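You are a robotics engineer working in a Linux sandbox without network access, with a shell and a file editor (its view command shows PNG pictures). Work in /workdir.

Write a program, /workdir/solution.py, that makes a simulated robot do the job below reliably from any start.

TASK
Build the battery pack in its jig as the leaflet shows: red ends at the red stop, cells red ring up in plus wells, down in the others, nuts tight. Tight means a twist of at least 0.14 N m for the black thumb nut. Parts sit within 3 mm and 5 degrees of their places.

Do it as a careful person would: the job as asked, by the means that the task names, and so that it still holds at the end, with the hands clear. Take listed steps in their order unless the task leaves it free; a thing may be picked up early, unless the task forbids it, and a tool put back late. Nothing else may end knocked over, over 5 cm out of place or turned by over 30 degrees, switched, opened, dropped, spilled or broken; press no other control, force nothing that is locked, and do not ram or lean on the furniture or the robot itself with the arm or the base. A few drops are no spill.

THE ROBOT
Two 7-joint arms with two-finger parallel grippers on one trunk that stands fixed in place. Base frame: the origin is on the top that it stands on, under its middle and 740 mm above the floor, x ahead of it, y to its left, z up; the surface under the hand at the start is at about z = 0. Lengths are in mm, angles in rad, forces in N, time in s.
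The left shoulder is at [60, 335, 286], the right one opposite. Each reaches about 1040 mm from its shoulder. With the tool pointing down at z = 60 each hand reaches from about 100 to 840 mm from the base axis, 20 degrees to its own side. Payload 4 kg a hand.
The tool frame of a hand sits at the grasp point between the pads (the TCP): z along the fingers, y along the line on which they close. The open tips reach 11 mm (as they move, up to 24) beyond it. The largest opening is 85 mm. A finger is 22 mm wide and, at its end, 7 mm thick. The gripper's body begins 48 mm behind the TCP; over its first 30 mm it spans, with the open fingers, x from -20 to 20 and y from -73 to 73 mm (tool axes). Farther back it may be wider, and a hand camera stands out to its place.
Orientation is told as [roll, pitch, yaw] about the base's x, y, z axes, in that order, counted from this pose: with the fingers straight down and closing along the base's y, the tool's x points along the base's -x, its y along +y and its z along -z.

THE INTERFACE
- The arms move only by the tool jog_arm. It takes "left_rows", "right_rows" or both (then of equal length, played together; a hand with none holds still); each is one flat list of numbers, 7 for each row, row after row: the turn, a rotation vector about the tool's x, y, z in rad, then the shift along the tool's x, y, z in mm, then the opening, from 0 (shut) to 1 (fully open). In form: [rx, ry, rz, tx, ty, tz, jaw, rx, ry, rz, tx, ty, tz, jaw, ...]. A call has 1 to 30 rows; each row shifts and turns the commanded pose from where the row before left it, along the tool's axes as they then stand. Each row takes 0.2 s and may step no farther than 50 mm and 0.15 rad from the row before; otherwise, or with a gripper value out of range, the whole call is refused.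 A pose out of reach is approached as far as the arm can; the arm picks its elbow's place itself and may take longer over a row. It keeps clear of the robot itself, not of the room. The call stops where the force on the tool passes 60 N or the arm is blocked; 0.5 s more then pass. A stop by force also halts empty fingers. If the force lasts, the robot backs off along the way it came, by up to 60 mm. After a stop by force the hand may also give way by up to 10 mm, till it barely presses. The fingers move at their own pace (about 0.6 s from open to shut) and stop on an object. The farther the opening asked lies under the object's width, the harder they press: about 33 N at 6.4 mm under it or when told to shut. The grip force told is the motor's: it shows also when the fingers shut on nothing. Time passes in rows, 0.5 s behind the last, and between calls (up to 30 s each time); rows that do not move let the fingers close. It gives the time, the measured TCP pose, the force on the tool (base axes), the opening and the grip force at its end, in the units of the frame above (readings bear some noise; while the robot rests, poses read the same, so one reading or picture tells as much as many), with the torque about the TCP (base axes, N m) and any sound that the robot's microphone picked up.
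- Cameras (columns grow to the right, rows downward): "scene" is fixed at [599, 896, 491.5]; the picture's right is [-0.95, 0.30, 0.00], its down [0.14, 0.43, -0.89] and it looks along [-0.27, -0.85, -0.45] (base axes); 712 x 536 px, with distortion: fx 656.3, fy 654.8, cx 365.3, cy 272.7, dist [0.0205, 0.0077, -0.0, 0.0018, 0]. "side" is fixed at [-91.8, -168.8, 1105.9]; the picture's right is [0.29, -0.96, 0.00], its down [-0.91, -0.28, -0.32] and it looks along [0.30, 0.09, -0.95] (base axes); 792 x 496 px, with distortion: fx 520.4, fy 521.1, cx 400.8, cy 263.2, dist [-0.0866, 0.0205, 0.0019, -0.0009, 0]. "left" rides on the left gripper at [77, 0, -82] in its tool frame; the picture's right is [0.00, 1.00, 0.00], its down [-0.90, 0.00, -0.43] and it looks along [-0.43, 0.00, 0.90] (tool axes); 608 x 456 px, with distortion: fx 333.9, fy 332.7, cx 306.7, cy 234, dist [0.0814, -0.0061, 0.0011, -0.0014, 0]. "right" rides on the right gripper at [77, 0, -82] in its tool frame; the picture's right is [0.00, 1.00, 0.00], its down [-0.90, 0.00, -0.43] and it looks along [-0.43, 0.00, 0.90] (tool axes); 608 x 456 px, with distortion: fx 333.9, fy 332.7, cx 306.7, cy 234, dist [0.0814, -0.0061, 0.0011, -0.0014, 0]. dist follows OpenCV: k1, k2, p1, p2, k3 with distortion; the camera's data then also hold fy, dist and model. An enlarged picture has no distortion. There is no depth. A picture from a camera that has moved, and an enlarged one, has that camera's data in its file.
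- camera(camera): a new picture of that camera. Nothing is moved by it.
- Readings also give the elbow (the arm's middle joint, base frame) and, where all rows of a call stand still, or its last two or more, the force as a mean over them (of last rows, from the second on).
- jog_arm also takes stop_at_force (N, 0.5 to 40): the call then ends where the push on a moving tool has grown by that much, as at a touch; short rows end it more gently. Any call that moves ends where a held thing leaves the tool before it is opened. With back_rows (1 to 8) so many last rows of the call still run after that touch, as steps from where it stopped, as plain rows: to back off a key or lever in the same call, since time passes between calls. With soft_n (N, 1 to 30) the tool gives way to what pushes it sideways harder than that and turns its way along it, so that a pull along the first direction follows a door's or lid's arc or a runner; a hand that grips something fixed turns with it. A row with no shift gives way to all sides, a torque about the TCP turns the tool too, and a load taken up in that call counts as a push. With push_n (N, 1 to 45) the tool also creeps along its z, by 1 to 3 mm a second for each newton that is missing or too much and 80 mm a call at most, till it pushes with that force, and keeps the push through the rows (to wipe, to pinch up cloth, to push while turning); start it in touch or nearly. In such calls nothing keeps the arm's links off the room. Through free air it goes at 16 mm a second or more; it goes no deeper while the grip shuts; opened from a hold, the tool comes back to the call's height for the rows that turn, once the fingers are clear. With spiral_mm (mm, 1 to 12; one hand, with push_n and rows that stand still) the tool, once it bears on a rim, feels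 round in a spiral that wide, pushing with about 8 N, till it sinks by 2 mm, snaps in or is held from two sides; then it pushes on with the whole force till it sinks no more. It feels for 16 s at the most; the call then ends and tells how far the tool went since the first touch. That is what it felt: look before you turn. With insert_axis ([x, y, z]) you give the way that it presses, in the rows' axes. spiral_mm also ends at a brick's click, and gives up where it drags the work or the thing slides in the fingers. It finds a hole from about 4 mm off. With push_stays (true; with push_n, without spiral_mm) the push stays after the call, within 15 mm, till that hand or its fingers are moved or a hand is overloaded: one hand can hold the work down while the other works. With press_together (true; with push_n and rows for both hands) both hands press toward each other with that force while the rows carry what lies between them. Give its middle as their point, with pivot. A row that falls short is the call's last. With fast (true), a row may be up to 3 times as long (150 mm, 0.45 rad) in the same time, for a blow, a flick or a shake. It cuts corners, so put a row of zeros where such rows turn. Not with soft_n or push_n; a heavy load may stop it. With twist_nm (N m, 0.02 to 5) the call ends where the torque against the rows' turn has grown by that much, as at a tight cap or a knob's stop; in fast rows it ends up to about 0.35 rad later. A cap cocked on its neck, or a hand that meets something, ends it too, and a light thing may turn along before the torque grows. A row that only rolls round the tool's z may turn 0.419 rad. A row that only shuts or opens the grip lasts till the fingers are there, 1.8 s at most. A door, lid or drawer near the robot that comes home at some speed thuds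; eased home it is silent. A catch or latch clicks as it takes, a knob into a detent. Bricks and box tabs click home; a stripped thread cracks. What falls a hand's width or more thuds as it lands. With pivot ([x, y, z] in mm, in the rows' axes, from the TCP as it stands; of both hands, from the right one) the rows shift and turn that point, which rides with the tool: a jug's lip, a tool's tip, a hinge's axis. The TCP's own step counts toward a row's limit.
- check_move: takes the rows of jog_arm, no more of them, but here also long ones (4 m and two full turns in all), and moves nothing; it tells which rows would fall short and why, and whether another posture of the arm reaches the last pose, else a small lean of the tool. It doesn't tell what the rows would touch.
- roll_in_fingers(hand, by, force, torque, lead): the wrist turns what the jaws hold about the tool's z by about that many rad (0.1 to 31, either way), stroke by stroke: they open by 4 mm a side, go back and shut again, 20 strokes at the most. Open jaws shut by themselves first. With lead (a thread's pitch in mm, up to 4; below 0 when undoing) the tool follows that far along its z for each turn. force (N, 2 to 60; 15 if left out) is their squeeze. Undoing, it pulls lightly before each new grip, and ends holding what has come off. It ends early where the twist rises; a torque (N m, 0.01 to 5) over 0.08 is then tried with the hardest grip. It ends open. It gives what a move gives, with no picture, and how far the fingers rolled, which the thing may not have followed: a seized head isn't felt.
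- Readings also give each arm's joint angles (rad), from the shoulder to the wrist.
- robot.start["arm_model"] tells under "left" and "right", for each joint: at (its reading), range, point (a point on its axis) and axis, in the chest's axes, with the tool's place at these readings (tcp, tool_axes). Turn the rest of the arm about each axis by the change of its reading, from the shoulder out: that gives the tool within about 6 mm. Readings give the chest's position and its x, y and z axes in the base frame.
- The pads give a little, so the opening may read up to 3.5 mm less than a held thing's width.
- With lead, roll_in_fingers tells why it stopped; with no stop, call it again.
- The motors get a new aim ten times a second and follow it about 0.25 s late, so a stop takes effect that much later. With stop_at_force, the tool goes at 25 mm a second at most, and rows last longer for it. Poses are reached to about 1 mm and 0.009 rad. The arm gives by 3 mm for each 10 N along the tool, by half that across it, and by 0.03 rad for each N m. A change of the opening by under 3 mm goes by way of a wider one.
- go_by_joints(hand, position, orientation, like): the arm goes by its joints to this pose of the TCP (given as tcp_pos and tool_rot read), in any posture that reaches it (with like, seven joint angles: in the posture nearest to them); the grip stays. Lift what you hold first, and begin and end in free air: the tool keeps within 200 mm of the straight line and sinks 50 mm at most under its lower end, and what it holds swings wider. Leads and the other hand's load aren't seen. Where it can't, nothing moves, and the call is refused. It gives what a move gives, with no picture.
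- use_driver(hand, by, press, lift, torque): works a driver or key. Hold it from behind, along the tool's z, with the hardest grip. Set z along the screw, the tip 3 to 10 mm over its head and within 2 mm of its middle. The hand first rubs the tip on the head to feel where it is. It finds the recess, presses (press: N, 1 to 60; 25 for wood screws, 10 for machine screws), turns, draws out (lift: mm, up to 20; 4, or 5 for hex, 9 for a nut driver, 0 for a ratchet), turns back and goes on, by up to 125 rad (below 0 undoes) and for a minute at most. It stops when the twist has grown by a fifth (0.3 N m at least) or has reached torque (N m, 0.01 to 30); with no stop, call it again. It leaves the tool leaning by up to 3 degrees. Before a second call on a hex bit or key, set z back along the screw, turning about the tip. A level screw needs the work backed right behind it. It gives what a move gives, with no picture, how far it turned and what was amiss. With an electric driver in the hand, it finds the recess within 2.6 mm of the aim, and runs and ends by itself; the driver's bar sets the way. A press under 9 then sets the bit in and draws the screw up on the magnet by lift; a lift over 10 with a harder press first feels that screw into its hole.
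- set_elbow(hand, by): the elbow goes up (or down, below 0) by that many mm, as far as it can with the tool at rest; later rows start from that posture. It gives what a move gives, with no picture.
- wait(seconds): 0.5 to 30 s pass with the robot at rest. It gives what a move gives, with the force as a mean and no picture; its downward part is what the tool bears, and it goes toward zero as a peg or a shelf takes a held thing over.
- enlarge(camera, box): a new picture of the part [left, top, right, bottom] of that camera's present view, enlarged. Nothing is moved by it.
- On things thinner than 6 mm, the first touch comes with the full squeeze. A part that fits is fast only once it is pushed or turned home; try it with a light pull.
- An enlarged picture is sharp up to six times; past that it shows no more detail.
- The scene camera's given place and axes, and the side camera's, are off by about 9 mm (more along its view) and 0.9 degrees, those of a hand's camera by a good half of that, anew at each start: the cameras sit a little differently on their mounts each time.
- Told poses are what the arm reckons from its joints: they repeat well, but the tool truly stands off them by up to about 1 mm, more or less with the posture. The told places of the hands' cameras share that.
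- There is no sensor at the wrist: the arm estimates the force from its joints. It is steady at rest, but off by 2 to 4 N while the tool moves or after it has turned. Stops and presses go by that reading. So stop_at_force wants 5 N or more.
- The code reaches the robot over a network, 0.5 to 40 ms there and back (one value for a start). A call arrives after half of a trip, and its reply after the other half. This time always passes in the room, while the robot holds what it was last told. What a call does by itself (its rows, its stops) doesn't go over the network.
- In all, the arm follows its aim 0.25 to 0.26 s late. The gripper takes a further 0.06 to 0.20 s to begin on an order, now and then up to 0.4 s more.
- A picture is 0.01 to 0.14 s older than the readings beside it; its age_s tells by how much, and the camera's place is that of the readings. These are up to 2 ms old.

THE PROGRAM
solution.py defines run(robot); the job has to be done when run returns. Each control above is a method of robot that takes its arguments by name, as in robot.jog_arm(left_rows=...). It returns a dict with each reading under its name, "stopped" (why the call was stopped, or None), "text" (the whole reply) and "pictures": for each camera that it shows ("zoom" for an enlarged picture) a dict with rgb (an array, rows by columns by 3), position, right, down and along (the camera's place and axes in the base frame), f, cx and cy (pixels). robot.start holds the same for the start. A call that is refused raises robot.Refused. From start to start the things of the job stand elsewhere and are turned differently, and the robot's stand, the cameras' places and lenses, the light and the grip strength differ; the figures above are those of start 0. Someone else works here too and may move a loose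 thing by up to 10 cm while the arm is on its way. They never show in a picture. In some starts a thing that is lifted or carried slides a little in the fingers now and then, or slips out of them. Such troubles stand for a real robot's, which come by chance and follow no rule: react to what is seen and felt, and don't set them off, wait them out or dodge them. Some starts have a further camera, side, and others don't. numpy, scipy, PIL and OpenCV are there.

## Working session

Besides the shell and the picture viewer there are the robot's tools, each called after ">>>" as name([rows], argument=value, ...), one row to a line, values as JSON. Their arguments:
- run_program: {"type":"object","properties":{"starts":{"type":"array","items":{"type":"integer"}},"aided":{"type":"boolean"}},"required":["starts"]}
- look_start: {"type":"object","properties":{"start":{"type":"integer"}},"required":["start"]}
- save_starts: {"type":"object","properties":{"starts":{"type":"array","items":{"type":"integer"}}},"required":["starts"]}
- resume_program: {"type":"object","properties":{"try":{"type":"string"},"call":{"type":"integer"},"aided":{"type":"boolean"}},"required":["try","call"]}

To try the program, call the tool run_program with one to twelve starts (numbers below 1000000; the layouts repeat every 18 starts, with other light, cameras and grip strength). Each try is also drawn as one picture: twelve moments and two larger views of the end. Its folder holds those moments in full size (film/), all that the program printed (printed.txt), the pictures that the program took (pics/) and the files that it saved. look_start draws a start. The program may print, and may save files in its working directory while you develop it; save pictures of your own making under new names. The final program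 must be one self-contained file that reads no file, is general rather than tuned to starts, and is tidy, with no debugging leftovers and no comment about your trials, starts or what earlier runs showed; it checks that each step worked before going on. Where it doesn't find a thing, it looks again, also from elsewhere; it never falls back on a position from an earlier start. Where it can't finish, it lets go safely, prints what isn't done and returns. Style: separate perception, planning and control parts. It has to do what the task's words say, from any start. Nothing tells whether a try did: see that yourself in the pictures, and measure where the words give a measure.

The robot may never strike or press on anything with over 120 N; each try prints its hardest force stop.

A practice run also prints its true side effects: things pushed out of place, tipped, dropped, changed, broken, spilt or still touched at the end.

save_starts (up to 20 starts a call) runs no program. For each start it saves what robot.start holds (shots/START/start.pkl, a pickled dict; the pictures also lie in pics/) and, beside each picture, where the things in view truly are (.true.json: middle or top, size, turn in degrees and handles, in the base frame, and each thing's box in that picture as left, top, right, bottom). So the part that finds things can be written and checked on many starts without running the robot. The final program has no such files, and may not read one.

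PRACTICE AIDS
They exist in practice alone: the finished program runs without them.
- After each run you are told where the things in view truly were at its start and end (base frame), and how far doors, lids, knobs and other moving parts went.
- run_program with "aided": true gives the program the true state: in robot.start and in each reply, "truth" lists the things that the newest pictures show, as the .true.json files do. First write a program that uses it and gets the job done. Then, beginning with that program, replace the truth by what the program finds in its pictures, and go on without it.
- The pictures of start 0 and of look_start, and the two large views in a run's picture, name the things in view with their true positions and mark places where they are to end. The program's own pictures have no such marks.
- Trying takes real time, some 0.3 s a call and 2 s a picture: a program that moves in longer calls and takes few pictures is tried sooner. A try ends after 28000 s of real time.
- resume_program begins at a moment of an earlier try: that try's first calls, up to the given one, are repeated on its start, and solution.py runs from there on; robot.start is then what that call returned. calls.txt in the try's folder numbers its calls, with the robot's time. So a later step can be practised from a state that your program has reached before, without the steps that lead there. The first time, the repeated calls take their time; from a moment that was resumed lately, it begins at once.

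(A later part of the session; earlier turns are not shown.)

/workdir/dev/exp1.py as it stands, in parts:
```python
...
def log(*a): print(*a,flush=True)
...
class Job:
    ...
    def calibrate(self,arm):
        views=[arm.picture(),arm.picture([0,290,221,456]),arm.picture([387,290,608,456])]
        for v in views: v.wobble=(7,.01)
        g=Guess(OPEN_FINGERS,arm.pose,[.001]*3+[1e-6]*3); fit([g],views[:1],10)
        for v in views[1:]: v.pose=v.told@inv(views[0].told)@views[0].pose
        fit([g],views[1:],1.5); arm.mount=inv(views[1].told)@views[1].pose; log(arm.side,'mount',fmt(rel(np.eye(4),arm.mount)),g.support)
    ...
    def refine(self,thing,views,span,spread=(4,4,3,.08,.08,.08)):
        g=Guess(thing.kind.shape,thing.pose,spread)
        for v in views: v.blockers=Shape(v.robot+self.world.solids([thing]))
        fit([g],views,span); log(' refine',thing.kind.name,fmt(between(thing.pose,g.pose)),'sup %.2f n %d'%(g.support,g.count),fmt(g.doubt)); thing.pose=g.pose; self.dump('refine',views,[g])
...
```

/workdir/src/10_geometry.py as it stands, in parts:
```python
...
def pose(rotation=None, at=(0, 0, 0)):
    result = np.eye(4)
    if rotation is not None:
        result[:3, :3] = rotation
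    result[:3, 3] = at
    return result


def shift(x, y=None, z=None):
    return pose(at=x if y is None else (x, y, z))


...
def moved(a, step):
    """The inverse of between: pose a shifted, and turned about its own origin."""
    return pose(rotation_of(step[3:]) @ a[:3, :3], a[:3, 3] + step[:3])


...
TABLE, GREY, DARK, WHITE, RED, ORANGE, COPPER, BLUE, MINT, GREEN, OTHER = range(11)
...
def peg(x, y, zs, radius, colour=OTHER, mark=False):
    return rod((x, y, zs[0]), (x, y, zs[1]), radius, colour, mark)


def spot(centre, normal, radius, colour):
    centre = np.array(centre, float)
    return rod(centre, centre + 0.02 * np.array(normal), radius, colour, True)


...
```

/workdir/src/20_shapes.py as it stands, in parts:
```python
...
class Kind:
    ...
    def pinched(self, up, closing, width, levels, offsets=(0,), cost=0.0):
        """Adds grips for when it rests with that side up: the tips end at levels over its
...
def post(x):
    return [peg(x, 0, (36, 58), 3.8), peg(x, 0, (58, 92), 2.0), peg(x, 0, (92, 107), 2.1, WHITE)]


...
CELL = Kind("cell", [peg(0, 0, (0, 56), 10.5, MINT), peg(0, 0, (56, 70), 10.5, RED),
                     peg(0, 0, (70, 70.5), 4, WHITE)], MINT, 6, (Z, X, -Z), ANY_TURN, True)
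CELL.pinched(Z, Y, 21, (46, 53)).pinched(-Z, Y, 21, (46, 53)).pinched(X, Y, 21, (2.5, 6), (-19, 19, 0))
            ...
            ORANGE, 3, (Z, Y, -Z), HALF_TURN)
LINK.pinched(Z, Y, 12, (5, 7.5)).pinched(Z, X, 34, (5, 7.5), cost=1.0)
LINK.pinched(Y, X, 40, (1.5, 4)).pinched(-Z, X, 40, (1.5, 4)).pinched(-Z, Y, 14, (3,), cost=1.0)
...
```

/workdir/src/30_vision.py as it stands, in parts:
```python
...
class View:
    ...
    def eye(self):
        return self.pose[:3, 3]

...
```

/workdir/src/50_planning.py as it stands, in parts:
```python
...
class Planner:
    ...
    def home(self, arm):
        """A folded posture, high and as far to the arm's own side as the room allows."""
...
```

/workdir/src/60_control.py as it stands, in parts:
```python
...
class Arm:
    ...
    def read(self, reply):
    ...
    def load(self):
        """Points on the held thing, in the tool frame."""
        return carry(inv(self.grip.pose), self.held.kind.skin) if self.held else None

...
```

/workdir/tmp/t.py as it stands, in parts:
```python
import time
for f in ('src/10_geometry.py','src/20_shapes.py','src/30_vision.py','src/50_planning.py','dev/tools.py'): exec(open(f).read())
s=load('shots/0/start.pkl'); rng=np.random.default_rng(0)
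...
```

```bash
cd /workdir && cat src/60_control.py dev/exp1.py dev/build.sh dev/tools.py
```

```text
# =============================================================================
# Control: the arms and their cameras
# =============================================================================

class Setback(Exception):
    """A step did not work out, and may be tried again after a new look."""


class Arm:
    def __init__(self, robot, side):
        self.robot, self.side = robot, side
        start = robot.start
        chest = pose(np.transpose(start["chest axes"]), start["chest position"])
        self.chain = Chain(start["arm_model"][side], chest)
        self.tone = table_tone(start["pictures"][side]["rgb"])
        self.mount = np.eye(4)
        self.held, self.grip, self.moves = None, None, 0
        self.read(start)
        self.jaw, self.home, self.settled = min(1.0, self.opening / FULL_OPENING), self.joints, True

    def read(self, reply):
        def value(name):
            return np.array(reply[f"{self.side}_{name}"], float)

        self.pose = pose(Rotation.from_euler("xyz", value("tool_rot")).as_matrix() @ DOWN, value("tcp_pos"))
        self.joints, self.force, self.opening = value("joint angles"), value("force"), float(value("gripper_width"))
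        self.stopped = reply.get("stopped")
        self.short = any("out of reach" in key for key in reply)
        self.reply = reply

    def after(self, reply):
        self.read(reply)
        self.moves, self.settled = self.moves + 1, False
        return reply

    def load(self):
        """Points on the held thing, in the tool frame."""
        return carry(inv(self.grip.pose), self.held.kind.skin) if self.held else None

    def solids(self):
        return placed(self.pose, hand_solids(self.opening)) + self.chain.solids(self.joints, 0)[-3:]

    def parked(self):
        return self.chain.solids(self.home, FULL_OPENING)

    def holding(self):
        return abs(self.opening - self.grip.width + 1.5) < 4.5

    # ---- moving ----

    def rows(self, rows, **options):
        flat = [float(number) for row in rows for number in (*row, self.jaw)]
        return self.after(self.robot.jog_arm(**{f"{self.side}_rows": flat}, **options))

    def jog(self, goal, step=35.0, **options):
        """Goes straight to a pose; tells whether it got there without a stop."""
        change = between(self.pose, goal)
        count = max(1, math.ceil(max(norm(change[:3]) / step, norm(change[3:]) / 0.12)))
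        hops = [inv(a) @ b for a, b in itertools.pairwise(moved(self.pose, change * k / count) for k in range(count + 1))]
        for first in range(0, count, 30):
            self.rows([np.r_[vector_of(hop), hop[:3, 3]] for hop in hops[first:first + 30]], **options)
            if self.stopped or self.short:
                return False
        return True

    def set_opening(self, opening):
        jaw = float(np.clip(opening / FULL_OPENING, 0, 1))
        if abs(jaw - self.jaw) > 0.005:
            self.jaw = jaw
            self.rows([np.zeros(6)])

    def swing_to(self, joints, depth=0):
        """Goes to a posture along the straight line in joint angles, in hops that keep close to their chords."""
        tools = self.chain.forward(np.linspace(self.joints, joints, 9))[2]
        places = tools[:, :3, 3]
        bulge = np.linalg.norm(places - np.linspace(places[0], places[-1], 9), axis=1).max()
        sag = min(places[0, 2], places[-1, 2]) - places[:, 2].min()
        if (bulge < 150 and sag < 35) or depth > 2:
            try:
                self.after(self.robot.go_by_joints(
                    hand=self.side, position=places[-1].tolist(), like=np.asarray(joints).tolist(),
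                    orientation=Rotation.from_matrix(tools[-1, :3, :3] @ DOWN).as_euler("xyz").tolist()))
                return not self.stopped
            except self.robot.Refused:
                if depth > 2:
                    return all(self.jog(tool) for tool in tools[2::2])
        return self.swing_to((self.joints + joints) / 2, depth + 1) and self.swing_to(joints, depth + 1)

    def settle(self):
        if not self.settled:
            self.read(self.robot.wait(seconds=0.5))
            self.settled = True

    # ---- looking ----

    def picture(self, box=None):
        """A view of the whole field of the hand's camera, or of a part of it."""
        self.settle()
        box = [0, 0, *CAMERA_SIZE] if box is None else box
        shot = self.robot.enlarge(camera=self.side, box=[int(edge) for edge in box])["pictures"]["zoom"]
        view = View(shot, self.tone, self.mount, (self.side, self.moves))
        self.pose = view.told @ inv(CAMERA)
        return view

    def close_up(self, points, rim=8.0):
        """An enlarged view around points, or None where they are out of sight."""
        local = carry(inv(self.pose @ CAMERA @ self.mount), points)
        depths = np.maximum(local[:, 2:], 30)
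        pixels = local[:, :2] / depths * CAMERA_FOCAL + CAMERA_SIZE / 2
        low = np.maximum((pixels - rim * CAMERA_FOCAL / depths).min(0) - 6, 0)
        high = np.minimum((pixels + rim * CAMERA_FOCAL / depths).max(0) + 6, CAMERA_SIZE)
        if (high - low).min() < 20:
            return None
        half = CAMERA_SIZE / 2 * max(0.17, ((high - low) / CAMERA_SIZE).max())
        middle = np.clip((low + high) / 2, half, CAMERA_SIZE - half)
        return self.picture(np.r_[middle - half, middle + half])
import pickle, os, time
exec(open('/workdir/dev/tools.py').read())
def log(*a): print(*a,flush=True)
def fmt(step): return str(np.round(step*[1,1,1,1e3,1e3,1e3],2))
def rel(a,b): return between(np.eye(4),inv(a)@b)
def P(x,y,z,yaw=0,pitch=0): return shift(x,y,z)@turn(Z,math.radians(yaw))@turn(Y,math.radians(pitch))
class Job:
    def __init__(self, robot):
        self.robot=robot; self.n=0
        self.arms=[Arm(robot,s) for s in ('left','right')]
        self.world=World(np.array([[-300,-480,0],[-300,480,0],[790,680,0],[790,-680,0],[-80,680,0],[-80,-680,0.]]))
        self.world.table=self.world.room
        self.plan=Planner(self.world,self.arms)
    def dump(self,name,views,guesses):
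        self.n+=1
        sheet([overlay(v,guesses) for v in views],len(views),f'd{self.n:03d}_{name}.png')
        pickle.dump(([(v.rgb.astype(np.float16),v.focal,v.centre,v.told,v.pose,v.station) for v in views],[g.pose for g in guesses]),open(f'd{self.n:03d}_{name}.pkl','wb'))
    def calibrate(self,arm):
        views=[arm.picture(),arm.picture([0,290,221,456]),arm.picture([387,290,608,456])]
        for v in views: v.wobble=(7,.01)
        g=Guess(OPEN_FINGERS,arm.pose,[.001]*3+[1e-6]*3); fit([g],views[:1],10)
        for v in views[1:]: v.pose=v.told@inv(views[0].told)@views[0].pose
        fit([g],views[1:],1.5); arm.mount=inv(views[1].told)@views[1].pose; log(arm.side,'mount',fmt(rel(np.eye(4),arm.mount)),g.support)
    def bodies(self,arm):
        return arm.solids()+(placed(arm.pose@inv(arm.grip.pose),arm.held.kind.solids) if arm.held else [])
    def travel(self,arm,joints,stay=False):
        other=self.plan.other(arm)
        if np.abs(joints-arm.joints).max()<.02: return
        t=time.process_time()
        ways=self.plan.route(arm,joints,self.plan.scenery(extra=self.bodies(other)))
        if not stay and np.abs(other.joints-other.home).max()>.05 and (ways is None or len(ways)>1 or self.plan.clearance(arm,joints,arm.opening,Shape(other.solids()))[0]<35):
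            self.travel(other,other.home,True); ways=self.plan.route(arm,joints,self.plan.scenery(extra=self.bodies(other)))
        log('travel',arm.side,None if ways is None else len(ways),'%.2fs'%(time.process_time()-t),arm.chain.forward(joints)[2][:3,3].round(),joints.round(2))
        if ways is None: raise Setback('no route')
        for w in ways:
            if not arm.swing_to(w): log(arm.reply['text']); raise Setback('stopped')
        if np.abs(arm.joints-joints).max()>.03: log('  posture off',arm.joints-joints)
    def screens(self,views,without):
        b=Shape([s for a in self.arms for s in a.solids() if True]+self.world.solids(without))
        for v in views: v.blockers=b
    def refine(self,thing,views,span,spread=(4,4,3,.08,.08,.08)):
        g=Guess(thing.kind.shape,thing.pose,spread)
        for v in views: v.blockers=Shape(v.robot+self.world.solids([thing]))
        fit([g],views,span); log(' refine',thing.kind.name,fmt(between(thing.pose,g.pose)),'sup %.2f n %d'%(g.support,g.count),fmt(g.doubt)); thing.pose=g.pose; self.dump('refine',views,[g])
    def zoom(self,arm,points,rim=8):
        v=arm.close_up(points,rim)
        if v: v.robot=[s for a in self.arms for s in a.solids()]
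        return v
    def pick(self,thing,allowed):
        p=self.plan.picks(thing,self.arms,allowed); arm=p.reach.arm
        arm.set_opening(FULL_OPENING); self.travel(arm,p.reach.joints)
        v1=self.zoom(arm,thing.skin); self.refine(thing,[v1],5)
        tool=thing.pose@p.twin@p.grip.pose
        arm.jog(self.plan.descents(tool[None],55 if thing.kind is not CASE else 75)[0]); v2=self.zoom(arm,thing.skin); self.refine(thing,[v1,v2],2)
        tool=thing.pose@p.twin@p.grip.pose
        arm.set_opening(p.reach.opening)
        arm.jog(self.plan.descents(tool[None],25)[0]); ok=arm.jog(tool,4,stop_at_force=10); log(' descended',ok,arm.stopped,fmt(between(tool,arm.pose)),arm.force)
        arm.set_opening(0); log(' shut',arm.opening,arm.reply[arm.side+'_gripper_force'],arm.force)
        arm.held=thing; arm.grip=Grip(inv(thing.pose@p.twin)@arm.pose,p.grip.width); self.world.things.remove(thing)
        arm.jog(shift(0,0,25)@arm.pose,8); arm.jog(p.reach.hover); log(' lifted',arm.opening,arm.stopped)
        self.inhand(arm); return arm
    def held_guess(self,arm): return Guess(arm.held.kind.shape,arm.pose@inv(arm.grip.pose),(4,.6,4,.01,.08,.01),arm.pose)
    def inhand(self,arm):
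        v=self.zoom(arm,carry(arm.pose,arm.load())); v.wobble=(.05,.0002); v.blockers=Shape(v.robot); g=self.held_guess(arm); old=g.pose; fit([g],[v],4)
        log(' inhand',fmt(rel(old,g.pose)),'sup %.2f n %d'%(g.support,g.count),fmt(g.doubt)); self.dump('inhand',[v],[g]); arm.grip.pose=inv(g.pose)@arm.pose
    def handover(self,giver,seat):
        t=time.process_time(); h=self.plan.handover(giver,giver.held.kind,giver.grip,seat); taker=h.reach.arm; log('handover %.1fs'%(time.process_time()-t))
        self.travel(giver,h.joints); taker.set_opening(FULL_OPENING); self.travel(taker,h.reach.joints,True)
        own=self.zoom(giver,carry(giver.pose,giver.load())); g=self.held_guess(giver); v=self.zoom(taker,carry(g.pose,giver.held.kind.skin))
        own.wobble=(.05,.0002); v.wobble=(1.2,.004); own.blockers=v.blockers=Shape(v.robot); seen=v.pose.copy(); old=g.pose; fit([g],[own,v],4); self.dump('handover',[own,v],[g])
        log(' seen',fmt(rel(old,g.pose)),fmt(between(seen,v.pose)),g.support)
        part=seen@inv(v.pose)@g.pose; tool=part@h.grip.pose
        taker.jog(tool@shift(-35*Z)); taker.set_opening(h.reach.opening); ok=taker.jog(tool,4,stop_at_force=10); log(' in',ok,taker.force)
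        taker.set_opening(0); log(' shut',taker.opening,taker.force,giver.force)
        taker.held,taker.grip=giver.held,Grip(inv(part)@taker.pose,h.grip.width); giver.set_opening(giver.grip.width+16); giver.held=None
        giver.jog(giver.pose@shift(-70*Z)); log(' apart',taker.opening,giver.stopped); giver.set_opening(FULL_OPENING); self.inhand(taker); return taker
    def align(self,arm,eye,base,seat,lift,span,name):
        kind=arm.held.kind
        arm.settle(); pts=carry(arm.pose,arm.load()); goal=carry(base.pose@seat,kind.skin)
        own=self.zoom(arm,np.vstack([pts,base.skin])); own2=self.zoom(arm,pts); own.wobble=own2.wobble=(.05,.0002); pts=carry(arm.pose,arm.load())
        side=self.zoom(eye,np.vstack([pts,base.skin])); side.wobble=(1.2,.004)
        views=[own,own2,side]; res=[]
        for vs in (views[:2],views):
            for v in vs: v.blockers=Shape(v.robot+self.world.solids([base])); v.pose=v.told@(arm.mount if v is not side else eye.mount)
            g=self.held_guess(arm); b=Guess(base.kind.shape,base.pose,(1.5,1.5,.6,.002,.002,.01)); fit([g,b],vs,span)
            e=rel(b.pose@seat,g.pose); res.append(e); log(' ',name,len(vs),'part in seat',fmt(e),'sup %.2f %.2f n %d %d'%(g.support,b.support,g.count,b.count),'base moved',fmt(between(base.pose,b.pose)))
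        self.dump(name,views,[g,b]); arm.grip.pose=inv(g.pose)@arm.pose
        return b.pose,g.pose
    def put(self,arm,base,seat,entry,miss=(0,0,0)):
        kind=arm.held.kind; r=self.plan.put(arm,kind,arm.grip,base.pose@seat); eye=self.plan.other(arm); thing=arm.held
        twin=inv(base.pose@seat)@r.tool@inv(arm.grip.pose); seat=seat@twin
        self.travel(arm,r.joints)
        low=shift(0,0,entry+6)@r.tool; extra=arm.solids()+placed(low,hand_solids(arm.opening))+placed(r.tool,hand_solids(arm.opening+20))
        t=time.process_time(); targets=carry(low@inv(arm.grip.pose),kind.skin[::max(1,len(kind.skin)//40)])
        vp=self.plan.viewpoint([eye],targets,(300,360,430),1.0,[unit(targets.mean(0)-carry(low,CAMERA[:3,3]))],extra,need=.3); log('observer %.1fs'%(time.process_time()-t))
        eye.set_opening(FULL_OPENING); self.travel(eye,vp[1],True)
        def goto(b,g,h,**kw): return arm.jog(shift(0,0,h)@b@shift(miss[0],miss[1],0)@seat@turn(Z,miss[2])@inv(g)@arm.pose,**kw)
        arm.jog(shift(0,0,entry+22)@r.tool)
        b,g=self.align(arm,eye,base,seat,0,4,'high'); goto(b,g,entry+5)
        b,g=self.align(arm,eye,base,seat,0,1.5,'low'); goto(b,g,entry+3)
        goal=b@seat@arm.grip.pose
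        ok=arm.jog(shift(0,0,-(entry+3+8))@arm.pose,1.5,stop_at_force=8); log(' insert',ok,arm.stopped,'tool vs seat',fmt(between(goal,arm.pose)),arm.force,arm.opening); log('   ',arm.reply['text'][:300].replace('\n',' | '))
        b,g=self.align(arm,eye,base,seat,0,2,'in')
        if between(goal,arm.pose)[2]>6:
            arm.rows([np.zeros(6)]*2,push_n=10,spiral_mm=3); log(' spiral',fmt(between(goal,arm.pose)),arm.reply['text'][:500].replace('\n',' | '))
            b,g=self.align(arm,eye,base,seat,0,2,'in2')
        if kind is NUT:
            for k in range(3):
                arm.after(self.robot.roll_in_fingers(hand=arm.side,by=30,force=15,torque=.18,lead=.7)); log(' roll',fmt(between(goal,arm.pose)),{k:v for k,v in arm.reply.items() if not k.startswith(('left_','right_','text','pictures','chest'))})
                if arm.stopped: break
            arm.jaw=arm.opening/FULL_OPENING; g=arm.pose@inv(arm.grip.pose)
        arm.set_opening(arm.grip.width+9); arm.held=None
        arm.jog(shift(0,0,30)@arm.pose,10); arm.jog(r.hover); arm.set_opening(FULL_OPENING)
        thing.pose=g; thing.seated=True; pts=np.vstack([thing.skin,base.skin]); views=[self.zoom(arm,pts),self.zoom(eye,pts)]; views[1].wobble=(1.2,.004)
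        for v in views: v.blockers=Shape(v.robot+self.world.solids([base]))
        G=Guess(kind.shape,g,(2,2,3,.03,.03,.02)); B=Guess(base.kind.shape,b,(1.5,1.5,.6,.002,.002,.01)); fit([G,B],views,3); self.dump('seated',views,[G,B])
        log(' SEATED',kind.name,fmt(rel(B.pose@seat,G.pose)),'sup %.2f %.2f'%(G.support,B.support)); thing.pose=G.pose; base.pose=B.pose; self.world.things.append(thing)
def run(robot):
    J=Job(robot); W=J.world
    case=Thing(CASE,P(502.5,-379,4,-161,-2.7)); jig=Thing(JIG,P(360,-10,0,-90))
    cells=[Thing(CELL,P(*p)) for p in ((489,116,0),(395,200,6),(494,190,6),(415,289,6),(415,370,6),(570,433,0))]
    links=[Thing(LINK,P(329,411,0,-28)),Thing(LINK,P(459,414,0,24)),Thing(LINK,P(205,372,3,8,-9))]; nuts=[Thing(NUT,P(192,28,0)),Thing(NUT,P(140,175,0))]
    frame,board,cover=Thing(FRAME,P(473,-58,0,77)),Thing(BOARD,P(291,-301,18,78)),Thing(COVER,P(148,-220,4,174,2.4))
    W.things=[case,jig,frame,board,cover,Thing(LEAFLET,P(665,-18,0,-81)),Thing(CELL_HOLDER,P(360,270,0)),Thing(BIN,P(680,570,0,3))]+cells+links+nuts
    for a in J.arms: a.home=J.plan.home(a); log(a.side,a.home); J.calibrate(a)
    steps=[(case,jig,shift(0,0,8),16)]+[(c,case,shift(WELL_X[k],0,4),32) for c,k in zip(cells,(0,2,4))]+[(c,case,shift(WELL_X[k],0,74.5)@turn(X,PI),32) for c,k in zip(cells[3:],(1,3,5))]
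    steps+=[(frame,case,shift(0,0,58),50)]+[(l,case,shift(x,0,74.5),6) for l,x in zip(links,POCKET_X)]+[(board,case,shift(0,0,88.3),20),(cover,case,shift(0,0,80.3),14)]+[(n,case,shift(x,0,100.3),9) for n,x in zip(nuts,(84,-84))]
    first=0
    if robot.start['clock']>1:
        first,mounts,poses,homes=pickle.load(open(os.environ.get('CK','/workdir/tmp/ck.pkl'),'rb'))
    for k,(thing,base,seat,entry) in enumerate(steps):
        log('====',k,thing.kind.name,'clock',J.arms[0].reply['clock'],J.arms[1].reply['clock'],'cpu %.0f'%time.process_time())
        S=base.pose@seat; flip=seat[2,2]<0
        def allowed(arm,grip):
            if flip: return 0 if arm.side=='left' else None
            return 0 if lean_of(S@grip.pose)<.01 else None
        arm=J.pick(thing,allowed)
        if flip: arm=J.handover(arm,S)
        J.put(arm,base,seat,entry)
#!/bin/bash
# usage: dev/build.sh [extra files]  -> solution.py
cd /workdir; python3 - "$@" <<'P'
import sys,glob
fs=[f for f in sorted(glob.glob('src/*.py')) if not (len(sys.argv)>1 and sys.argv[1].startswith('dev/exp') and '70_' in f)]+sys.argv[1:]
open('solution.py','w').write('\n\n\n'.join(open(f).read().strip('\n') for f in fs)+'\n')
P
import pickle,glob,json,time,sys
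np.set_printoptions(precision=2,suppress=True,linewidth=170)
def load(f): return pickle.load(open(f,'rb'))
def overlay(view,guesses,zoomf=1,gamma=.7):
    im=(255*(view.rgb.clip(0,255)/255)**gamma).astype(np.uint8)[:,:,::-1]
    im=cv2.resize(im,None,fx=zoomf,fy=zoomf,interpolation=cv2.INTER_CUBIC).copy()
    for g in guesses:
        pts=visible_edges(view,g,[o for o in guesses if o is not g])[0]
        for u in view.project(carry(g.pose,pts)): cv2.circle(im,tuple(np.round(((u+.5)*zoomf-.5)*16).astype(int).tolist()),12,(0,255,255),-1,cv2.LINE_AA,4)
    return im
def sheet(ims,cols,out,scale=1):
    h=max(i.shape[0] for i in ims); w=max(i.shape[1] for i in ims); rows=-(-len(ims)//cols)
    M=np.zeros((h*rows,w*cols,3),np.uint8)
    for k,i in enumerate(ims): M[k//cols*h:k//cols*h+i.shape[0],k%cols*w:k%cols*w+i.shape[1]]=i
    cv2.imwrite(out,cv2.resize(M,None,fx=scale,fy=scale,interpolation=cv2.INTER_AREA))
def fit_dims(make,dims,free,groups,rounds=(2,1,.5,.3,.3),wobble=(.3,.001),verbose=True,mounts=None):
    """groups: list of [pose, spread, views]; fits dims + poses + station wobble (+ mounts by view.key)"""
    from scipy.optimize import least_squares
    dims=dict(dims); stations=list(dict.fromkeys(v.station for g in groups for v in g[2]))
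    keys=list(mounts) if mounts else []
    base={id(v):v.pose.copy() for g in groups for v in g[2]}; p0=[g[0].copy() for g in groups]
    x=np.r_[[dims[k] for k in free],np.zeros(6*(len(groups)+len(stations)+len(keys)))]; nf=len(free); x0=x.copy()
    SC=np.array([1,1,1,.005,.005,.005])
    def setx(x):
        d=dict(dims); d.update(zip(free,x[:nf])); sh=make(d); t=x[nf:].reshape(-1,6)*SC
        for i,g in enumerate(groups):
            g[0]=moved(p0[i],t[i])
            for v in g[2]:
                b=base[id(v)]
                if keys: b=b@moved(np.eye(4),t[len(groups)+len(stations)+keys.index(v.key)])
                v.pose=moved(b,t[len(groups)+stations.index(v.station)])
        return sh,t
    for span in rounds:
        sh,_=setx(x); M=[]
        for i,g in enumerate(groups):
            for v in g[2]:
                pts,nr,b,a=visible_edges(v,Guess(sh,g[0],None),[])
                if len(pts)<5: continue
                sc=v.scale(g[0][:3,3]); e,tr=find_edges(v,v.project(carry(g[0],pts)),nr,b,a,max(2,span*sc))
                loc=sh.local(pts,slice(None)); over=np.abs(loc)-sh.half[:,None]
                rad=np.hypot(loc[...,0],loc[...,1])-sh.half[:,:1]
                over[sh.round,:,0]=rad[sh.round]; over[sh.round,:,1]=rad[sh.round]
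                srt=np.sort(np.abs(over),2); cost=srt[...,0]+srt[...,1]+10*np.maximum(over.max(2),0)-1e-3*np.arange(len(loc))[:,None]
                k=cost.argmin(0); M.append((i,v,k,loc[k,np.arange(len(k))]/sh.half[k],nr,e,np.sqrt(tr),sc))
        def res(x):
            sh,t=setx(x); out=[]
            for i,v,k,l,nr,e,tr,sc in M:
                p=np.einsum('nij,nj->ni',sh.axes[k],l*sh.half[k])+sh.centres[k]
                r=((v.project(carry(groups[i][0],p))-e)*nr).sum(1)/sc/(span/3)
                out.append(tr*r/np.sqrt(1+r*r)*.5)
            out+=[t[i]/g[1] for i,g in enumerate(groups)]+[(t[len(groups):len(groups)+len(stations)]/np.repeat(wobble,3)).ravel(),(x[:nf]-x0[:nf])/3,(t[len(groups)+len(stations):]/np.repeat((8,.02),3)).ravel()]
            return np.concatenate(out)
        r=least_squares(res,x,max_nfev=6,diff_step=None); x=r.x
    sh,t=setx(x); sd=np.sqrt(np.diag(np.linalg.inv(r.jac.T@r.jac)))
    dims.update(zip(free,x[:nf]))
    if verbose: print(', '.join(f'{k}={dims[k]:.2f}({s:.2f})' for k,s in zip(free,sd)))
    for j,k in enumerate(keys): mounts[k]=mounts[k]@moved(np.eye(4),t[len(groups)+len(stations)+j])
    return dims,sh,t
def ortho(view,frame,xs,ys,res=4,grid=10,gamma=.55):
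    gx,gy=np.meshgrid(np.arange(xs[0],xs[1],1/res),np.arange(ys[1],ys[0],-1/res))
    px=view.project(carry(frame,np.stack([gx,gy,0*gx],-1))).astype(np.float32)
    im=cv2.remap(view.rgb,px,None,cv2.INTER_CUBIC); im=(255*(im.clip(0,255)/255)**gamma).astype(np.uint8)[:,:,::-1].copy(); o=im.copy()
    for x in range(int(math.ceil(xs[0]/grid))*grid,int(xs[1]),grid):
        u=int((x-xs[0])*res); cv2.line(o,(u,0),(u,im.shape[0]),(0,255,255),1)
    for y in range(int(math.ceil(ys[0]/grid))*grid,int(ys[1]),grid):
        v=int((ys[1]-y)*res); cv2.line(o,(0,v),(im.shape[1],v),(0,255,255),1)
    im=cv2.addWeighted(im,.75,o,.25,0)
    for x in range(int(math.ceil(xs[0]/grid/2))*grid*2,int(xs[1]),grid*2): cv2.putText(im,str(x),(int((x-xs[0])*res)-8,12),0,.35,(0,0,255),1)
    for y in range(int(math.ceil(ys[0]/grid))*grid,int(ys[1]),grid): cv2.putText(im,str(y),(0,int((ys[1]-y)*res)+3),0,.35,(0,0,255),1)
    return im
```

View /workdir/start0/pics/000_side.png

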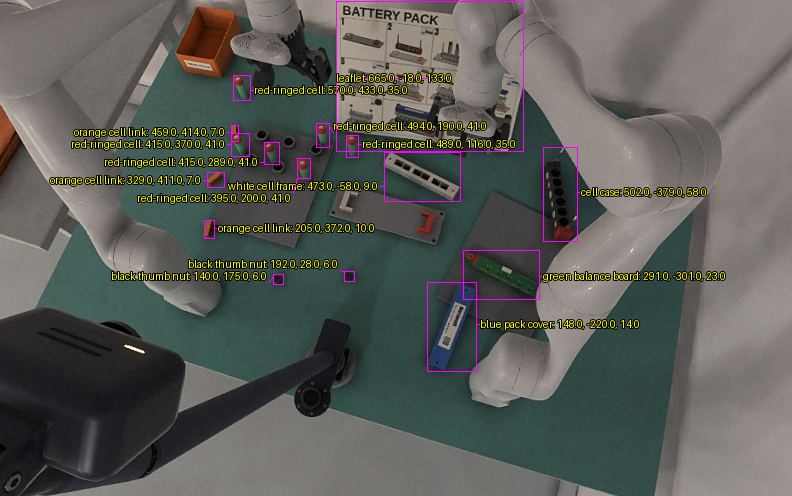

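```bash
cd /workdir && tail -n 45 runs/007_start0/printed.txt | cut -c1-220; tail -n 30 runs/007_start0/calls.txt | cut -c1-150; ls runs/007_start0 | tail -n 20; grep -n "mount" runs/007_start0/printed.txt
```

```text
 insert False stopped in row 27 (right hand): the force on the tool changed by as much as was asked; the commanded pose now lies on the row's line, as far along as the tool got tool vs seat [ 0.05  0.34 -0.8  -4.34  1.09
    clock: 437.6 | left_tcp_pos: [442.7, 195.1, 203.3] | left_tool_rot: [0.007, -0.847, -2.101] | left_force: [-1.0, 1.2, 0.9] | left_moment: [-0.12, -0.27, -0.04] | left_gripper_width: 85.2 | left_gripper_force: 0.2 | l
  in 2 part in seat [-0.2  -1.56  2.83  3.15 -5.24 -0.22] sup 0.82 0.82 n 41 253 base moved [-0.19 -0.53  0.05  1.17  1.09  1.11]
  in 3 part in seat [ -0.32  -0.28   1.17 -21.52   0.73  -0.14] sup 0.82 0.86 n 47 518 base moved [-0.19 -0.55  0.08  0.94  0.98  1.08]
 SEATED cell [-0.44  0.21  0.31 10.35  6.79 -0.3 ] sup 1.00 0.86
==== 7 cell frame clock 427.2 445.1 cpu 25
travel right 1 0.01s [473. -58. 167.] [ 0.58  0.57 -0.    1.55  0.    1.02  0.76]
 refine cell frame [-0.06  0.6   0.34  0.17 -1.72  2.36] sup 1.00 n 289 [ 0.59  0.41  0.42  6.79 23.67  1.22]
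 refine cell frame [ 0.02  0.08  0.04  0.09 -0.65 -0.36] sup 1.00 n 592 [ 0.37  0.27  0.27  3.86 13.87  0.85]
 descended True None [-0.6   0.03 -0.25  1.69  1.92 -0.31] [ 0.7  1.9 -0.5]
 shut 32.0 32.7 [1.4 1.5 0.5]
 lifted 32.0 None
 inhand [ 0.18 -0.92  0.13  3.51 -3.02  5.71] sup 0.97 n 253 [0.16 0.1  0.12 3.24 8.31 0.61]
travel right 1 0.02s [360. -10. 172.] [ 0.81  0.45 -0.    1.74 -0.    0.95  0.77]
observer 0.0s
travel left 1 0.01s [471.  55. 289.] [ 0.32  0.74  0.    1.   -0.45  1.8  -0.86]
  high 2 part in seat [ 0.54  1.11 71.97 -1.23 -5.36 -5.66] sup 0.95 0.00 n 494 0 base moved [0. 0. 0. 0. 0. 0.]
  high 3 part in seat [ 1.22  1.51 71.51 -2.82 -5.52 -7.37] sup 0.94 0.95 n 705 315 base moved [-0.51  0.63  0.45 -0.19  0.58  1.67]
  low 2 part in seat [-0.56 -1.09 55.93 -2.86  4.4   2.93] sup 0.92 0.00 n 481 0 base moved [0. 0. 0. 0. 0. 0.]
  low 3 part in seat [ 0.1  -0.26 55.34 -3.68  3.64  1.09] sup 0.90 0.96 n 683 301 base moved [-0.88  0.65  0.56  0.05  0.26  1.8 ]
 insert False stopped in row 7 (right hand): the force on the tool changed by as much as was asked; the commanded pose now lies on the row's line, as far along as the tool got tool vs seat [ 0.59  0.05  1.82 -0.02  5.79 
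    clock: 477.7 | left_tcp_pos: [471.1, 55.3, 289.2] | left_tool_rot: [-0.002, -0.606, -2.616] | left_force: [0.2, 0.2, 0.0] | left_moment: [-0.07, 0.11, 0.0] | left_gripper_width: 85.2 | left_gripper_force: 0.0 | left_
  in 2 part in seat [-1.09  0.26  2.1  -3.93  2.42  2.46] sup 0.98 0.57 n 491 16 base moved [-0.18  0.24  0.08 -0.18 -0.2   0.68]
  in 3 part in seat [-0.79  0.47  2.24 -4.24 -2.12  1.77] sup 0.97 0.88 n 693 273 base moved [-0.5   0.55 -0.12  1.95  1.15  1.39]
 SEATED cell frame [-0.43  0.35  1.75  0.35  2.03 -1.59] sup 0.93 0.92
==== 8 cell link clock 465.4 485.1 cpu 29
travel left 1 0.02s [329. 411. 169.] [-0.3   0.14  0.    2.22 -0.    0.78  0.79]
 refine cell link [-1.71  1.48 -3.52 58.91 59.63 -9.5 ] sup 0.89 n 145 [ 0.41  0.41  0.92 11.01 30.47  2.31]
 refine cell link [   1.58   -0.85    3.12 -100.06 -127.69   -2.99] sup 0.76 n 387 [0.32 0.28 0.44 5.35 9.99 1.37]
 descended True None [-0.58 -0.12 -0.6  -1.    0.09  2.58] [-0.7  0.8  0.3]
 shut 12.0 32.2 [-0.4  1.2  0.3]
 lifted 12.0 None
 inhand [  0.48  -0.28   0.23   2.21 -26.6    2.16] sup 0.75 n 88 [0.22 0.14 0.26 4.19 6.87 5.74]
Traceback (most recent call last):
  File "solution.py", line 1426, in run
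    J.put(arm,base,seat,entry)
    ~~~~~^^^^^^^^^^^^^^^^^^^^^
  File "solution.py", line 1378, in put
    twin=inv(base.pose@seat)@r.tool@inv(arm.grip.pose); seat=seat@twin
                             ^^^^^^
AttributeError: 'NoneType' object has no attribute 'tool'
386 467.9 s enlarge
387 468.0 s enlarge
388 469.2 s jog_arm
389 475.7 s jog_arm
390 477.7 s jog_arm
391 478.7 s wait
392 478.7 s enlarge
393 478.7 s enlarge
394 478.8 s enlarge
395 481.0 s jog_arm
396 482.1 s jog_arm
397 483.0 s jog_arm
398 484.1 s jog_arm
399 485.1 s wait
400 485.1 s enlarge
401 485.2 s enlarge
402 491.0 s go_by_joints
403 492.0 s wait
404 492.0 s enlarge
405 493.2 s jog_arm
406 494.2 s wait
407 494.2 s enlarge
408 495.5 s jog_arm
409 496.4 s jog_arm
410 498.3 s jog_arm
411 499.4 s jog_arm
412 500.7 s jog_arm
413 502.0 s jog_arm
414 503.0 s wait
415 503.0 s enlarge
d058_inhand.png
d059_high.pkl
d059_high.png
d060_low.pkl
d060_low.png
d061_in.pkl
d061_in.png
d062_seated.pkl
d062_seated.png
d063_refine.pkl
d063_refine.png
d064_refine.pkl
d064_refine.png
d065_inhand.pkl
d065_inhand.png
film
film.png
pics
printed.txt
solution.py
2:left mount [-3.75 -3.89 -4.8   3.85  7.25 -0.8 ] 0.8441558441558441
4:right mount [-1.88  2.14 -2.48  4.03 -8.36  3.42] 0.8543543543543544
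```

```bash
cd /workdir && python3 dev/mont.py tmp/a.png 2 1 runs/007_start0/d064_refine.png runs/007_start0/d065_inhand.png runs/007_start0/d062_seated.png; cat dev/mont.py; cat dev/m_parts.py | cut -c1-260
```

```text
import sys
from PIL import Image, ImageDraw
def mont(files, cols, out, scale=1.0, labels=None):
    ims=[Image.open(f).convert('RGB') for f in files]
    w=int(max(i.width for i in ims)*scale); h=int(max(i.height for i in ims)*scale)
    rows=(len(ims)+cols-1)//cols
    M=Image.new('RGB',(w*cols,h*rows))
    for k,i in enumerate(ims):
        i=i.resize((int(i.width*scale),int(i.height*scale)),Image.LANCZOS)
        ImageDraw.Draw(i).text((3,3),labels[k] if labels else files[k][-40:],fill=(255,255,0))
        M.paste(i,((k%cols)*w,(k//cols)*h))
    M.save(out)
if __name__=='__main__':
    mont(sys.argv[4:],int(sys.argv[2]),sys.argv[1],float(sys.argv[3]))
for f in ('src/10_geometry.py','src/30_vision.py','dev/tools.py'): exec(open(f).read())
M=load('tmp/mounts.pkl')[0]
def views(side,*pats):
    tone=table_tone(cv2.imread(f'runs/005_start0/pics/000_{side}.png')[:,:,::-1]); out=[]
    for pat in pats:
        for f in sorted(glob.glob('runs/'+pat+'.pkl')):
            p=load(f); out.append(View(p,tone,M[side],str(np.round(p['position']/3))))
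    return out
def P(x,y,z,yaw,pitch=0): return shift(x,y,z)@turn(Z,math.radians(yaw))@turn(Y,math.radians(pitch))
SP=np.array([3,3,2,.05,.05,.05]); FL=np.array([3,3,.05,.0003,.0003,.05]); ims=[]
def go(name,make,dims,free,T,sp,vs,n=3,rounds=(3,1.5,.7,.4,.3)):
    if len(sys.argv)>1 and name not in sys.argv: return
    G=[[T,sp,vs]]; print(name,len(vs)); d,sh,t=fit_dims(make,dims,free or list(dims),G,rounds=rounds,wobble=(.2,.0007)); print('  ',G[0][0][:3,3],np.degrees(Rotation.from_matrix(G[0][0][:3,:3]).as_euler('ZYX')))
    for v in vs[::max(1,len(vs)//n)][:n]: ims.append(overlay(v,[Guess(sh,G[0][0],None)]))
def case(d):
    s=[box((-93,d['r']),d['W'],(0,d['H']),DARK),box((d['r'],93),d['W'],(d['b'],d['H']),RED),box((d['r'],93),d['W'],(0,d['b']),DARK)]
    for k in range(6):
        x=(2.5-k)*d['p']; s.append(spot((x,0,d['H']),Z,d['wr'],OTHER))
        for t in (1,-1): s.append(spot((x,t*d['W'],d['lz']),t*Y,d['lr'],WHITE if k%2 else RED))
    for t in (1,-1): s+=[peg(t*d['px'],0,(d['H'],d['sh']),d['sr'],OTHER),peg(t*d['px'],0,(d['sh'],d['t0']),d['pr'],OTHER),peg(t*d['px'],0,(d['t0'],d['t1']),d['tr'],WHITE)]
    return Shape(s)
go('case',case,dict(r=77,W=16,H=35,b=3,p=24.5,wr=11,lz=23,lr=8,px=85,sh=57,sr=3.7,pr=2.1,t0=94,t1=107,tr=2.3),None,P(502,-379,4,-161,-2.7),SP,views('right','003_start0/case*'),6)
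def board(d):
    h=d['t']; s=[box(93,d['W'],(0,h),GREEN),peg(d['px'],0,(h,d['H']),d['br'],RED),peg(-d['px'],0,(h,d['H']),d['br'],DARK),patch((d['a'],d['b']),d['c'],h,RED),box(d['cx'],(d['cy0'],d['cy1']),(h,d['ch']),WHITE),spot((d['px'],0,d['H']),Z,d['hr'],OTHER),spot((-d['
    return Shape(s)
go('board',board,dict(t=1.6,W=16,px=85,H=8.6,br=7.5,a=66,b=76,c=11,cx=11,cy0=-15,cy1=-7,ch=7,hr=2.5),None,P(291,-301,18,78),FL,views('right','003_start0/board*','005_start0/misc4'))
def cover(d):
    return Shape([box(93,d['W'],(17,20),BLUE),box(93,(d['W']-2.5,d['W']),(0,17),BLUE),box(93,(-d['W'],2.5-d['W']),(0,17),BLUE),patch(d['lx'],d['ly'],20,WHITE),spot((d['px'],0,20),Z,d['hr'],OTHER),spot((-d['px'],0,20),Z,d['hr'],OTHER)])
go('cover',cover,dict(W=19.5,lx=51,ly=13.5,px=85,hr=2.5),None,P(148,-220,4,174,2.4),SP,views('right','003_start0/cover*','005_start0/misc5'))
def frame(d):
    return Shape([box(93,d['W'],(0,d['H']),WHITE)]+[spot((t*d['px'],0,d['H']),Z,d['hr'],OTHER) for t in(1,-1)]+[patch((k*d['p']-d['a'],k*d['p']+d['a']),d['b'],d['H'],OTHER) for k in(-1,0,1)])
go('frame',frame,dict(W=16,H=19,px=85,hr=2.5,p=49,a=20.5,b=7.5),None,P(473,-58,0,77),FL,views('right','003_start0/frame*','003_start0/jig0','002_start0/z3','002_start0/z6','002_start0/z7'))
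def link(d): return Shape([box(d['L'],d['W'],(0,d['t']),COPPER),box(d['l'],d['w'],(d['t'],d['H']),ORANGE)])
go('link',link,dict(L=20,W=7,t=2,l=17.5,w=5.7,H=14),None,P(329,411,0,-28),FL,views('left','003_start0/link0','003_start0/link1'),2)
def nut(d): return Shape([peg(0,0,(0,11),d['r'],DARK),spot((0,0,11),Z,d['hr'],OTHER)])
go('nut',nut,dict(r=10,hr=2.2),None,P(192,28,0,0),FL,views('right','005_start0/misc0','005_start0/misc1'),2)
def cell(d): return Shape([peg(0,0,(0,d['a']),d['r'],MINT),peg(0,0,(d['a'],d['H']),d['r2'],RED),peg(0,0,(d['H'],d['H']+.5),d['hr'],WHITE)])
go('cell',cell,dict(r=10.5,r2=10.5,a=57,H=70,hr=4),None,P(489,116,0,0),FL,views('right','002_start0/z10','005_start0/right_fb0','003_start0/jig0'),2)
sheet(ims[:9],3,'tmp/m1.png')
if ims[9:]: sheet(ims[9:],4,'tmp/m2.png',.8)
```

View /workdir/tmp/a.png

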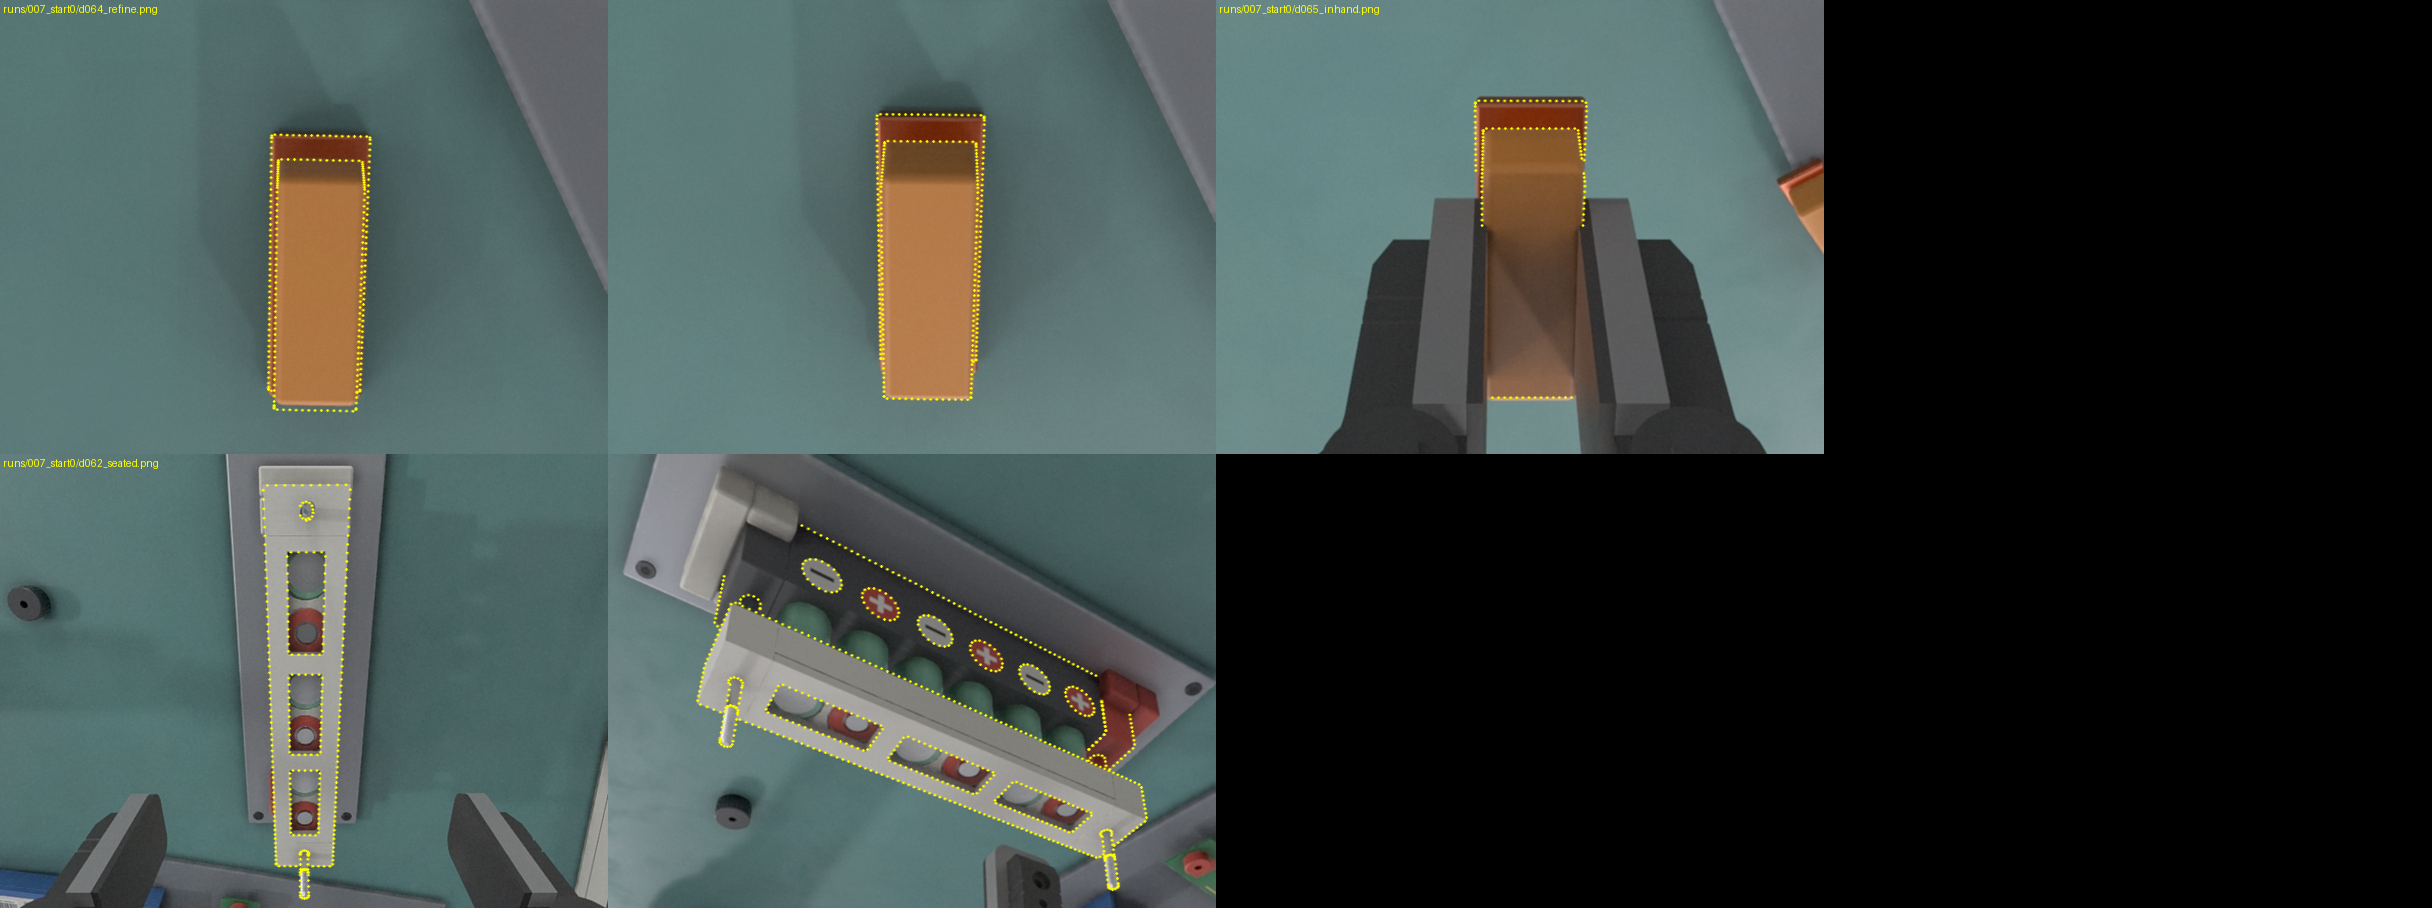

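```bash
cd /workdir && python3 - <<'P'
import re
s=open('src/20_shapes.py').read()
s=s.replace("LINK.pinched(Z, Y, 12, (5, 7.5)).pinched(Z, X, 34, (5, 7.5), cost=1.0)","LINK.pinched(Z, Y, 12, (6.8,)).pinched(Z, X, 34, (6.8,), cost=1.0)")
s=s.replace("peg(x, 0, (36, 58), 3.8), peg(x, 0, (58, 92), 2.0)","peg(x, 0, (36, 59.5), 3.8), peg(x, 0, (59.5, 92), 2.0)")
s=s.replace("peg(0, 0, (70, 70.5), 4, WHITE)]","peg(0, 0, (70, 70.5), 4, WHITE), spot((0, 0, 0), -Z, 8.7, OTHER)]")
open('src/20_shapes.py','w').write(s)
s=open('dev/exp1.py').read()
s=s.replace("J.plan.home(a); log(a.side,a.home); J.calibrate(a)","J.plan.home(a); log(a.side,a.home)")
s=s.replace("shift(0,0,58),50)","shift(0,0,59.6),50)")
s=s.replace("""        first,mounts,poses,homes=pickle.load(open(os.environ.get('CK','/workdir/tmp/ck.pkl'),'rb'))
""","""        first=8
        for a,m in zip(J.arms,([-3.75,-3.89,-4.8,3.85e-3,7.25e-3,-0.8e-3],[-1.88,2.14,-2.48,4.03e-3,-8.36e-3,3.42e-3])): a.mount=moved(np.eye(4),np.array(m))
        for thing,base,seat,entry in steps[:first]: thing.pose=base.pose@seat
""")
s=s.replace("""    for k,(thing,base,seat,entry) in enumerate(steps):
""","""    for k,(thing,base,seat,entry) in list(enumerate(steps))[first:]:
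""")
s=s.replace("def refine(self,thing,views,span,spread=(4,4,3,.08,.08,.08)):\n","def refine(self,thing,views,span,spread=(4,4,3,.08,.08,.08)):\n        if thing.pose[2,2]>.9999: spread=(4,4,.5,.003,.003,.08)\n")
open('dev/exp2.py','w').write(s)
P
grep -n "table_tone\|pictures" src/60_control.py; sed -i 's/self.tone = table_tone(start\["pictures"\]\[side\]\["rgb"\])/self.tone = table_tone(robot.camera(camera=side)["pictures"][side]["rgb"])/' src/60_control.py; dev/build.sh dev/exp2.py
```

```text
15:        self.tone = table_tone(start["pictures"][side]["rgb"])
100:        shot = self.robot.enlarge(camera=self.side, box=[int(edge) for edge in box])["pictures"]["zoom"]
```

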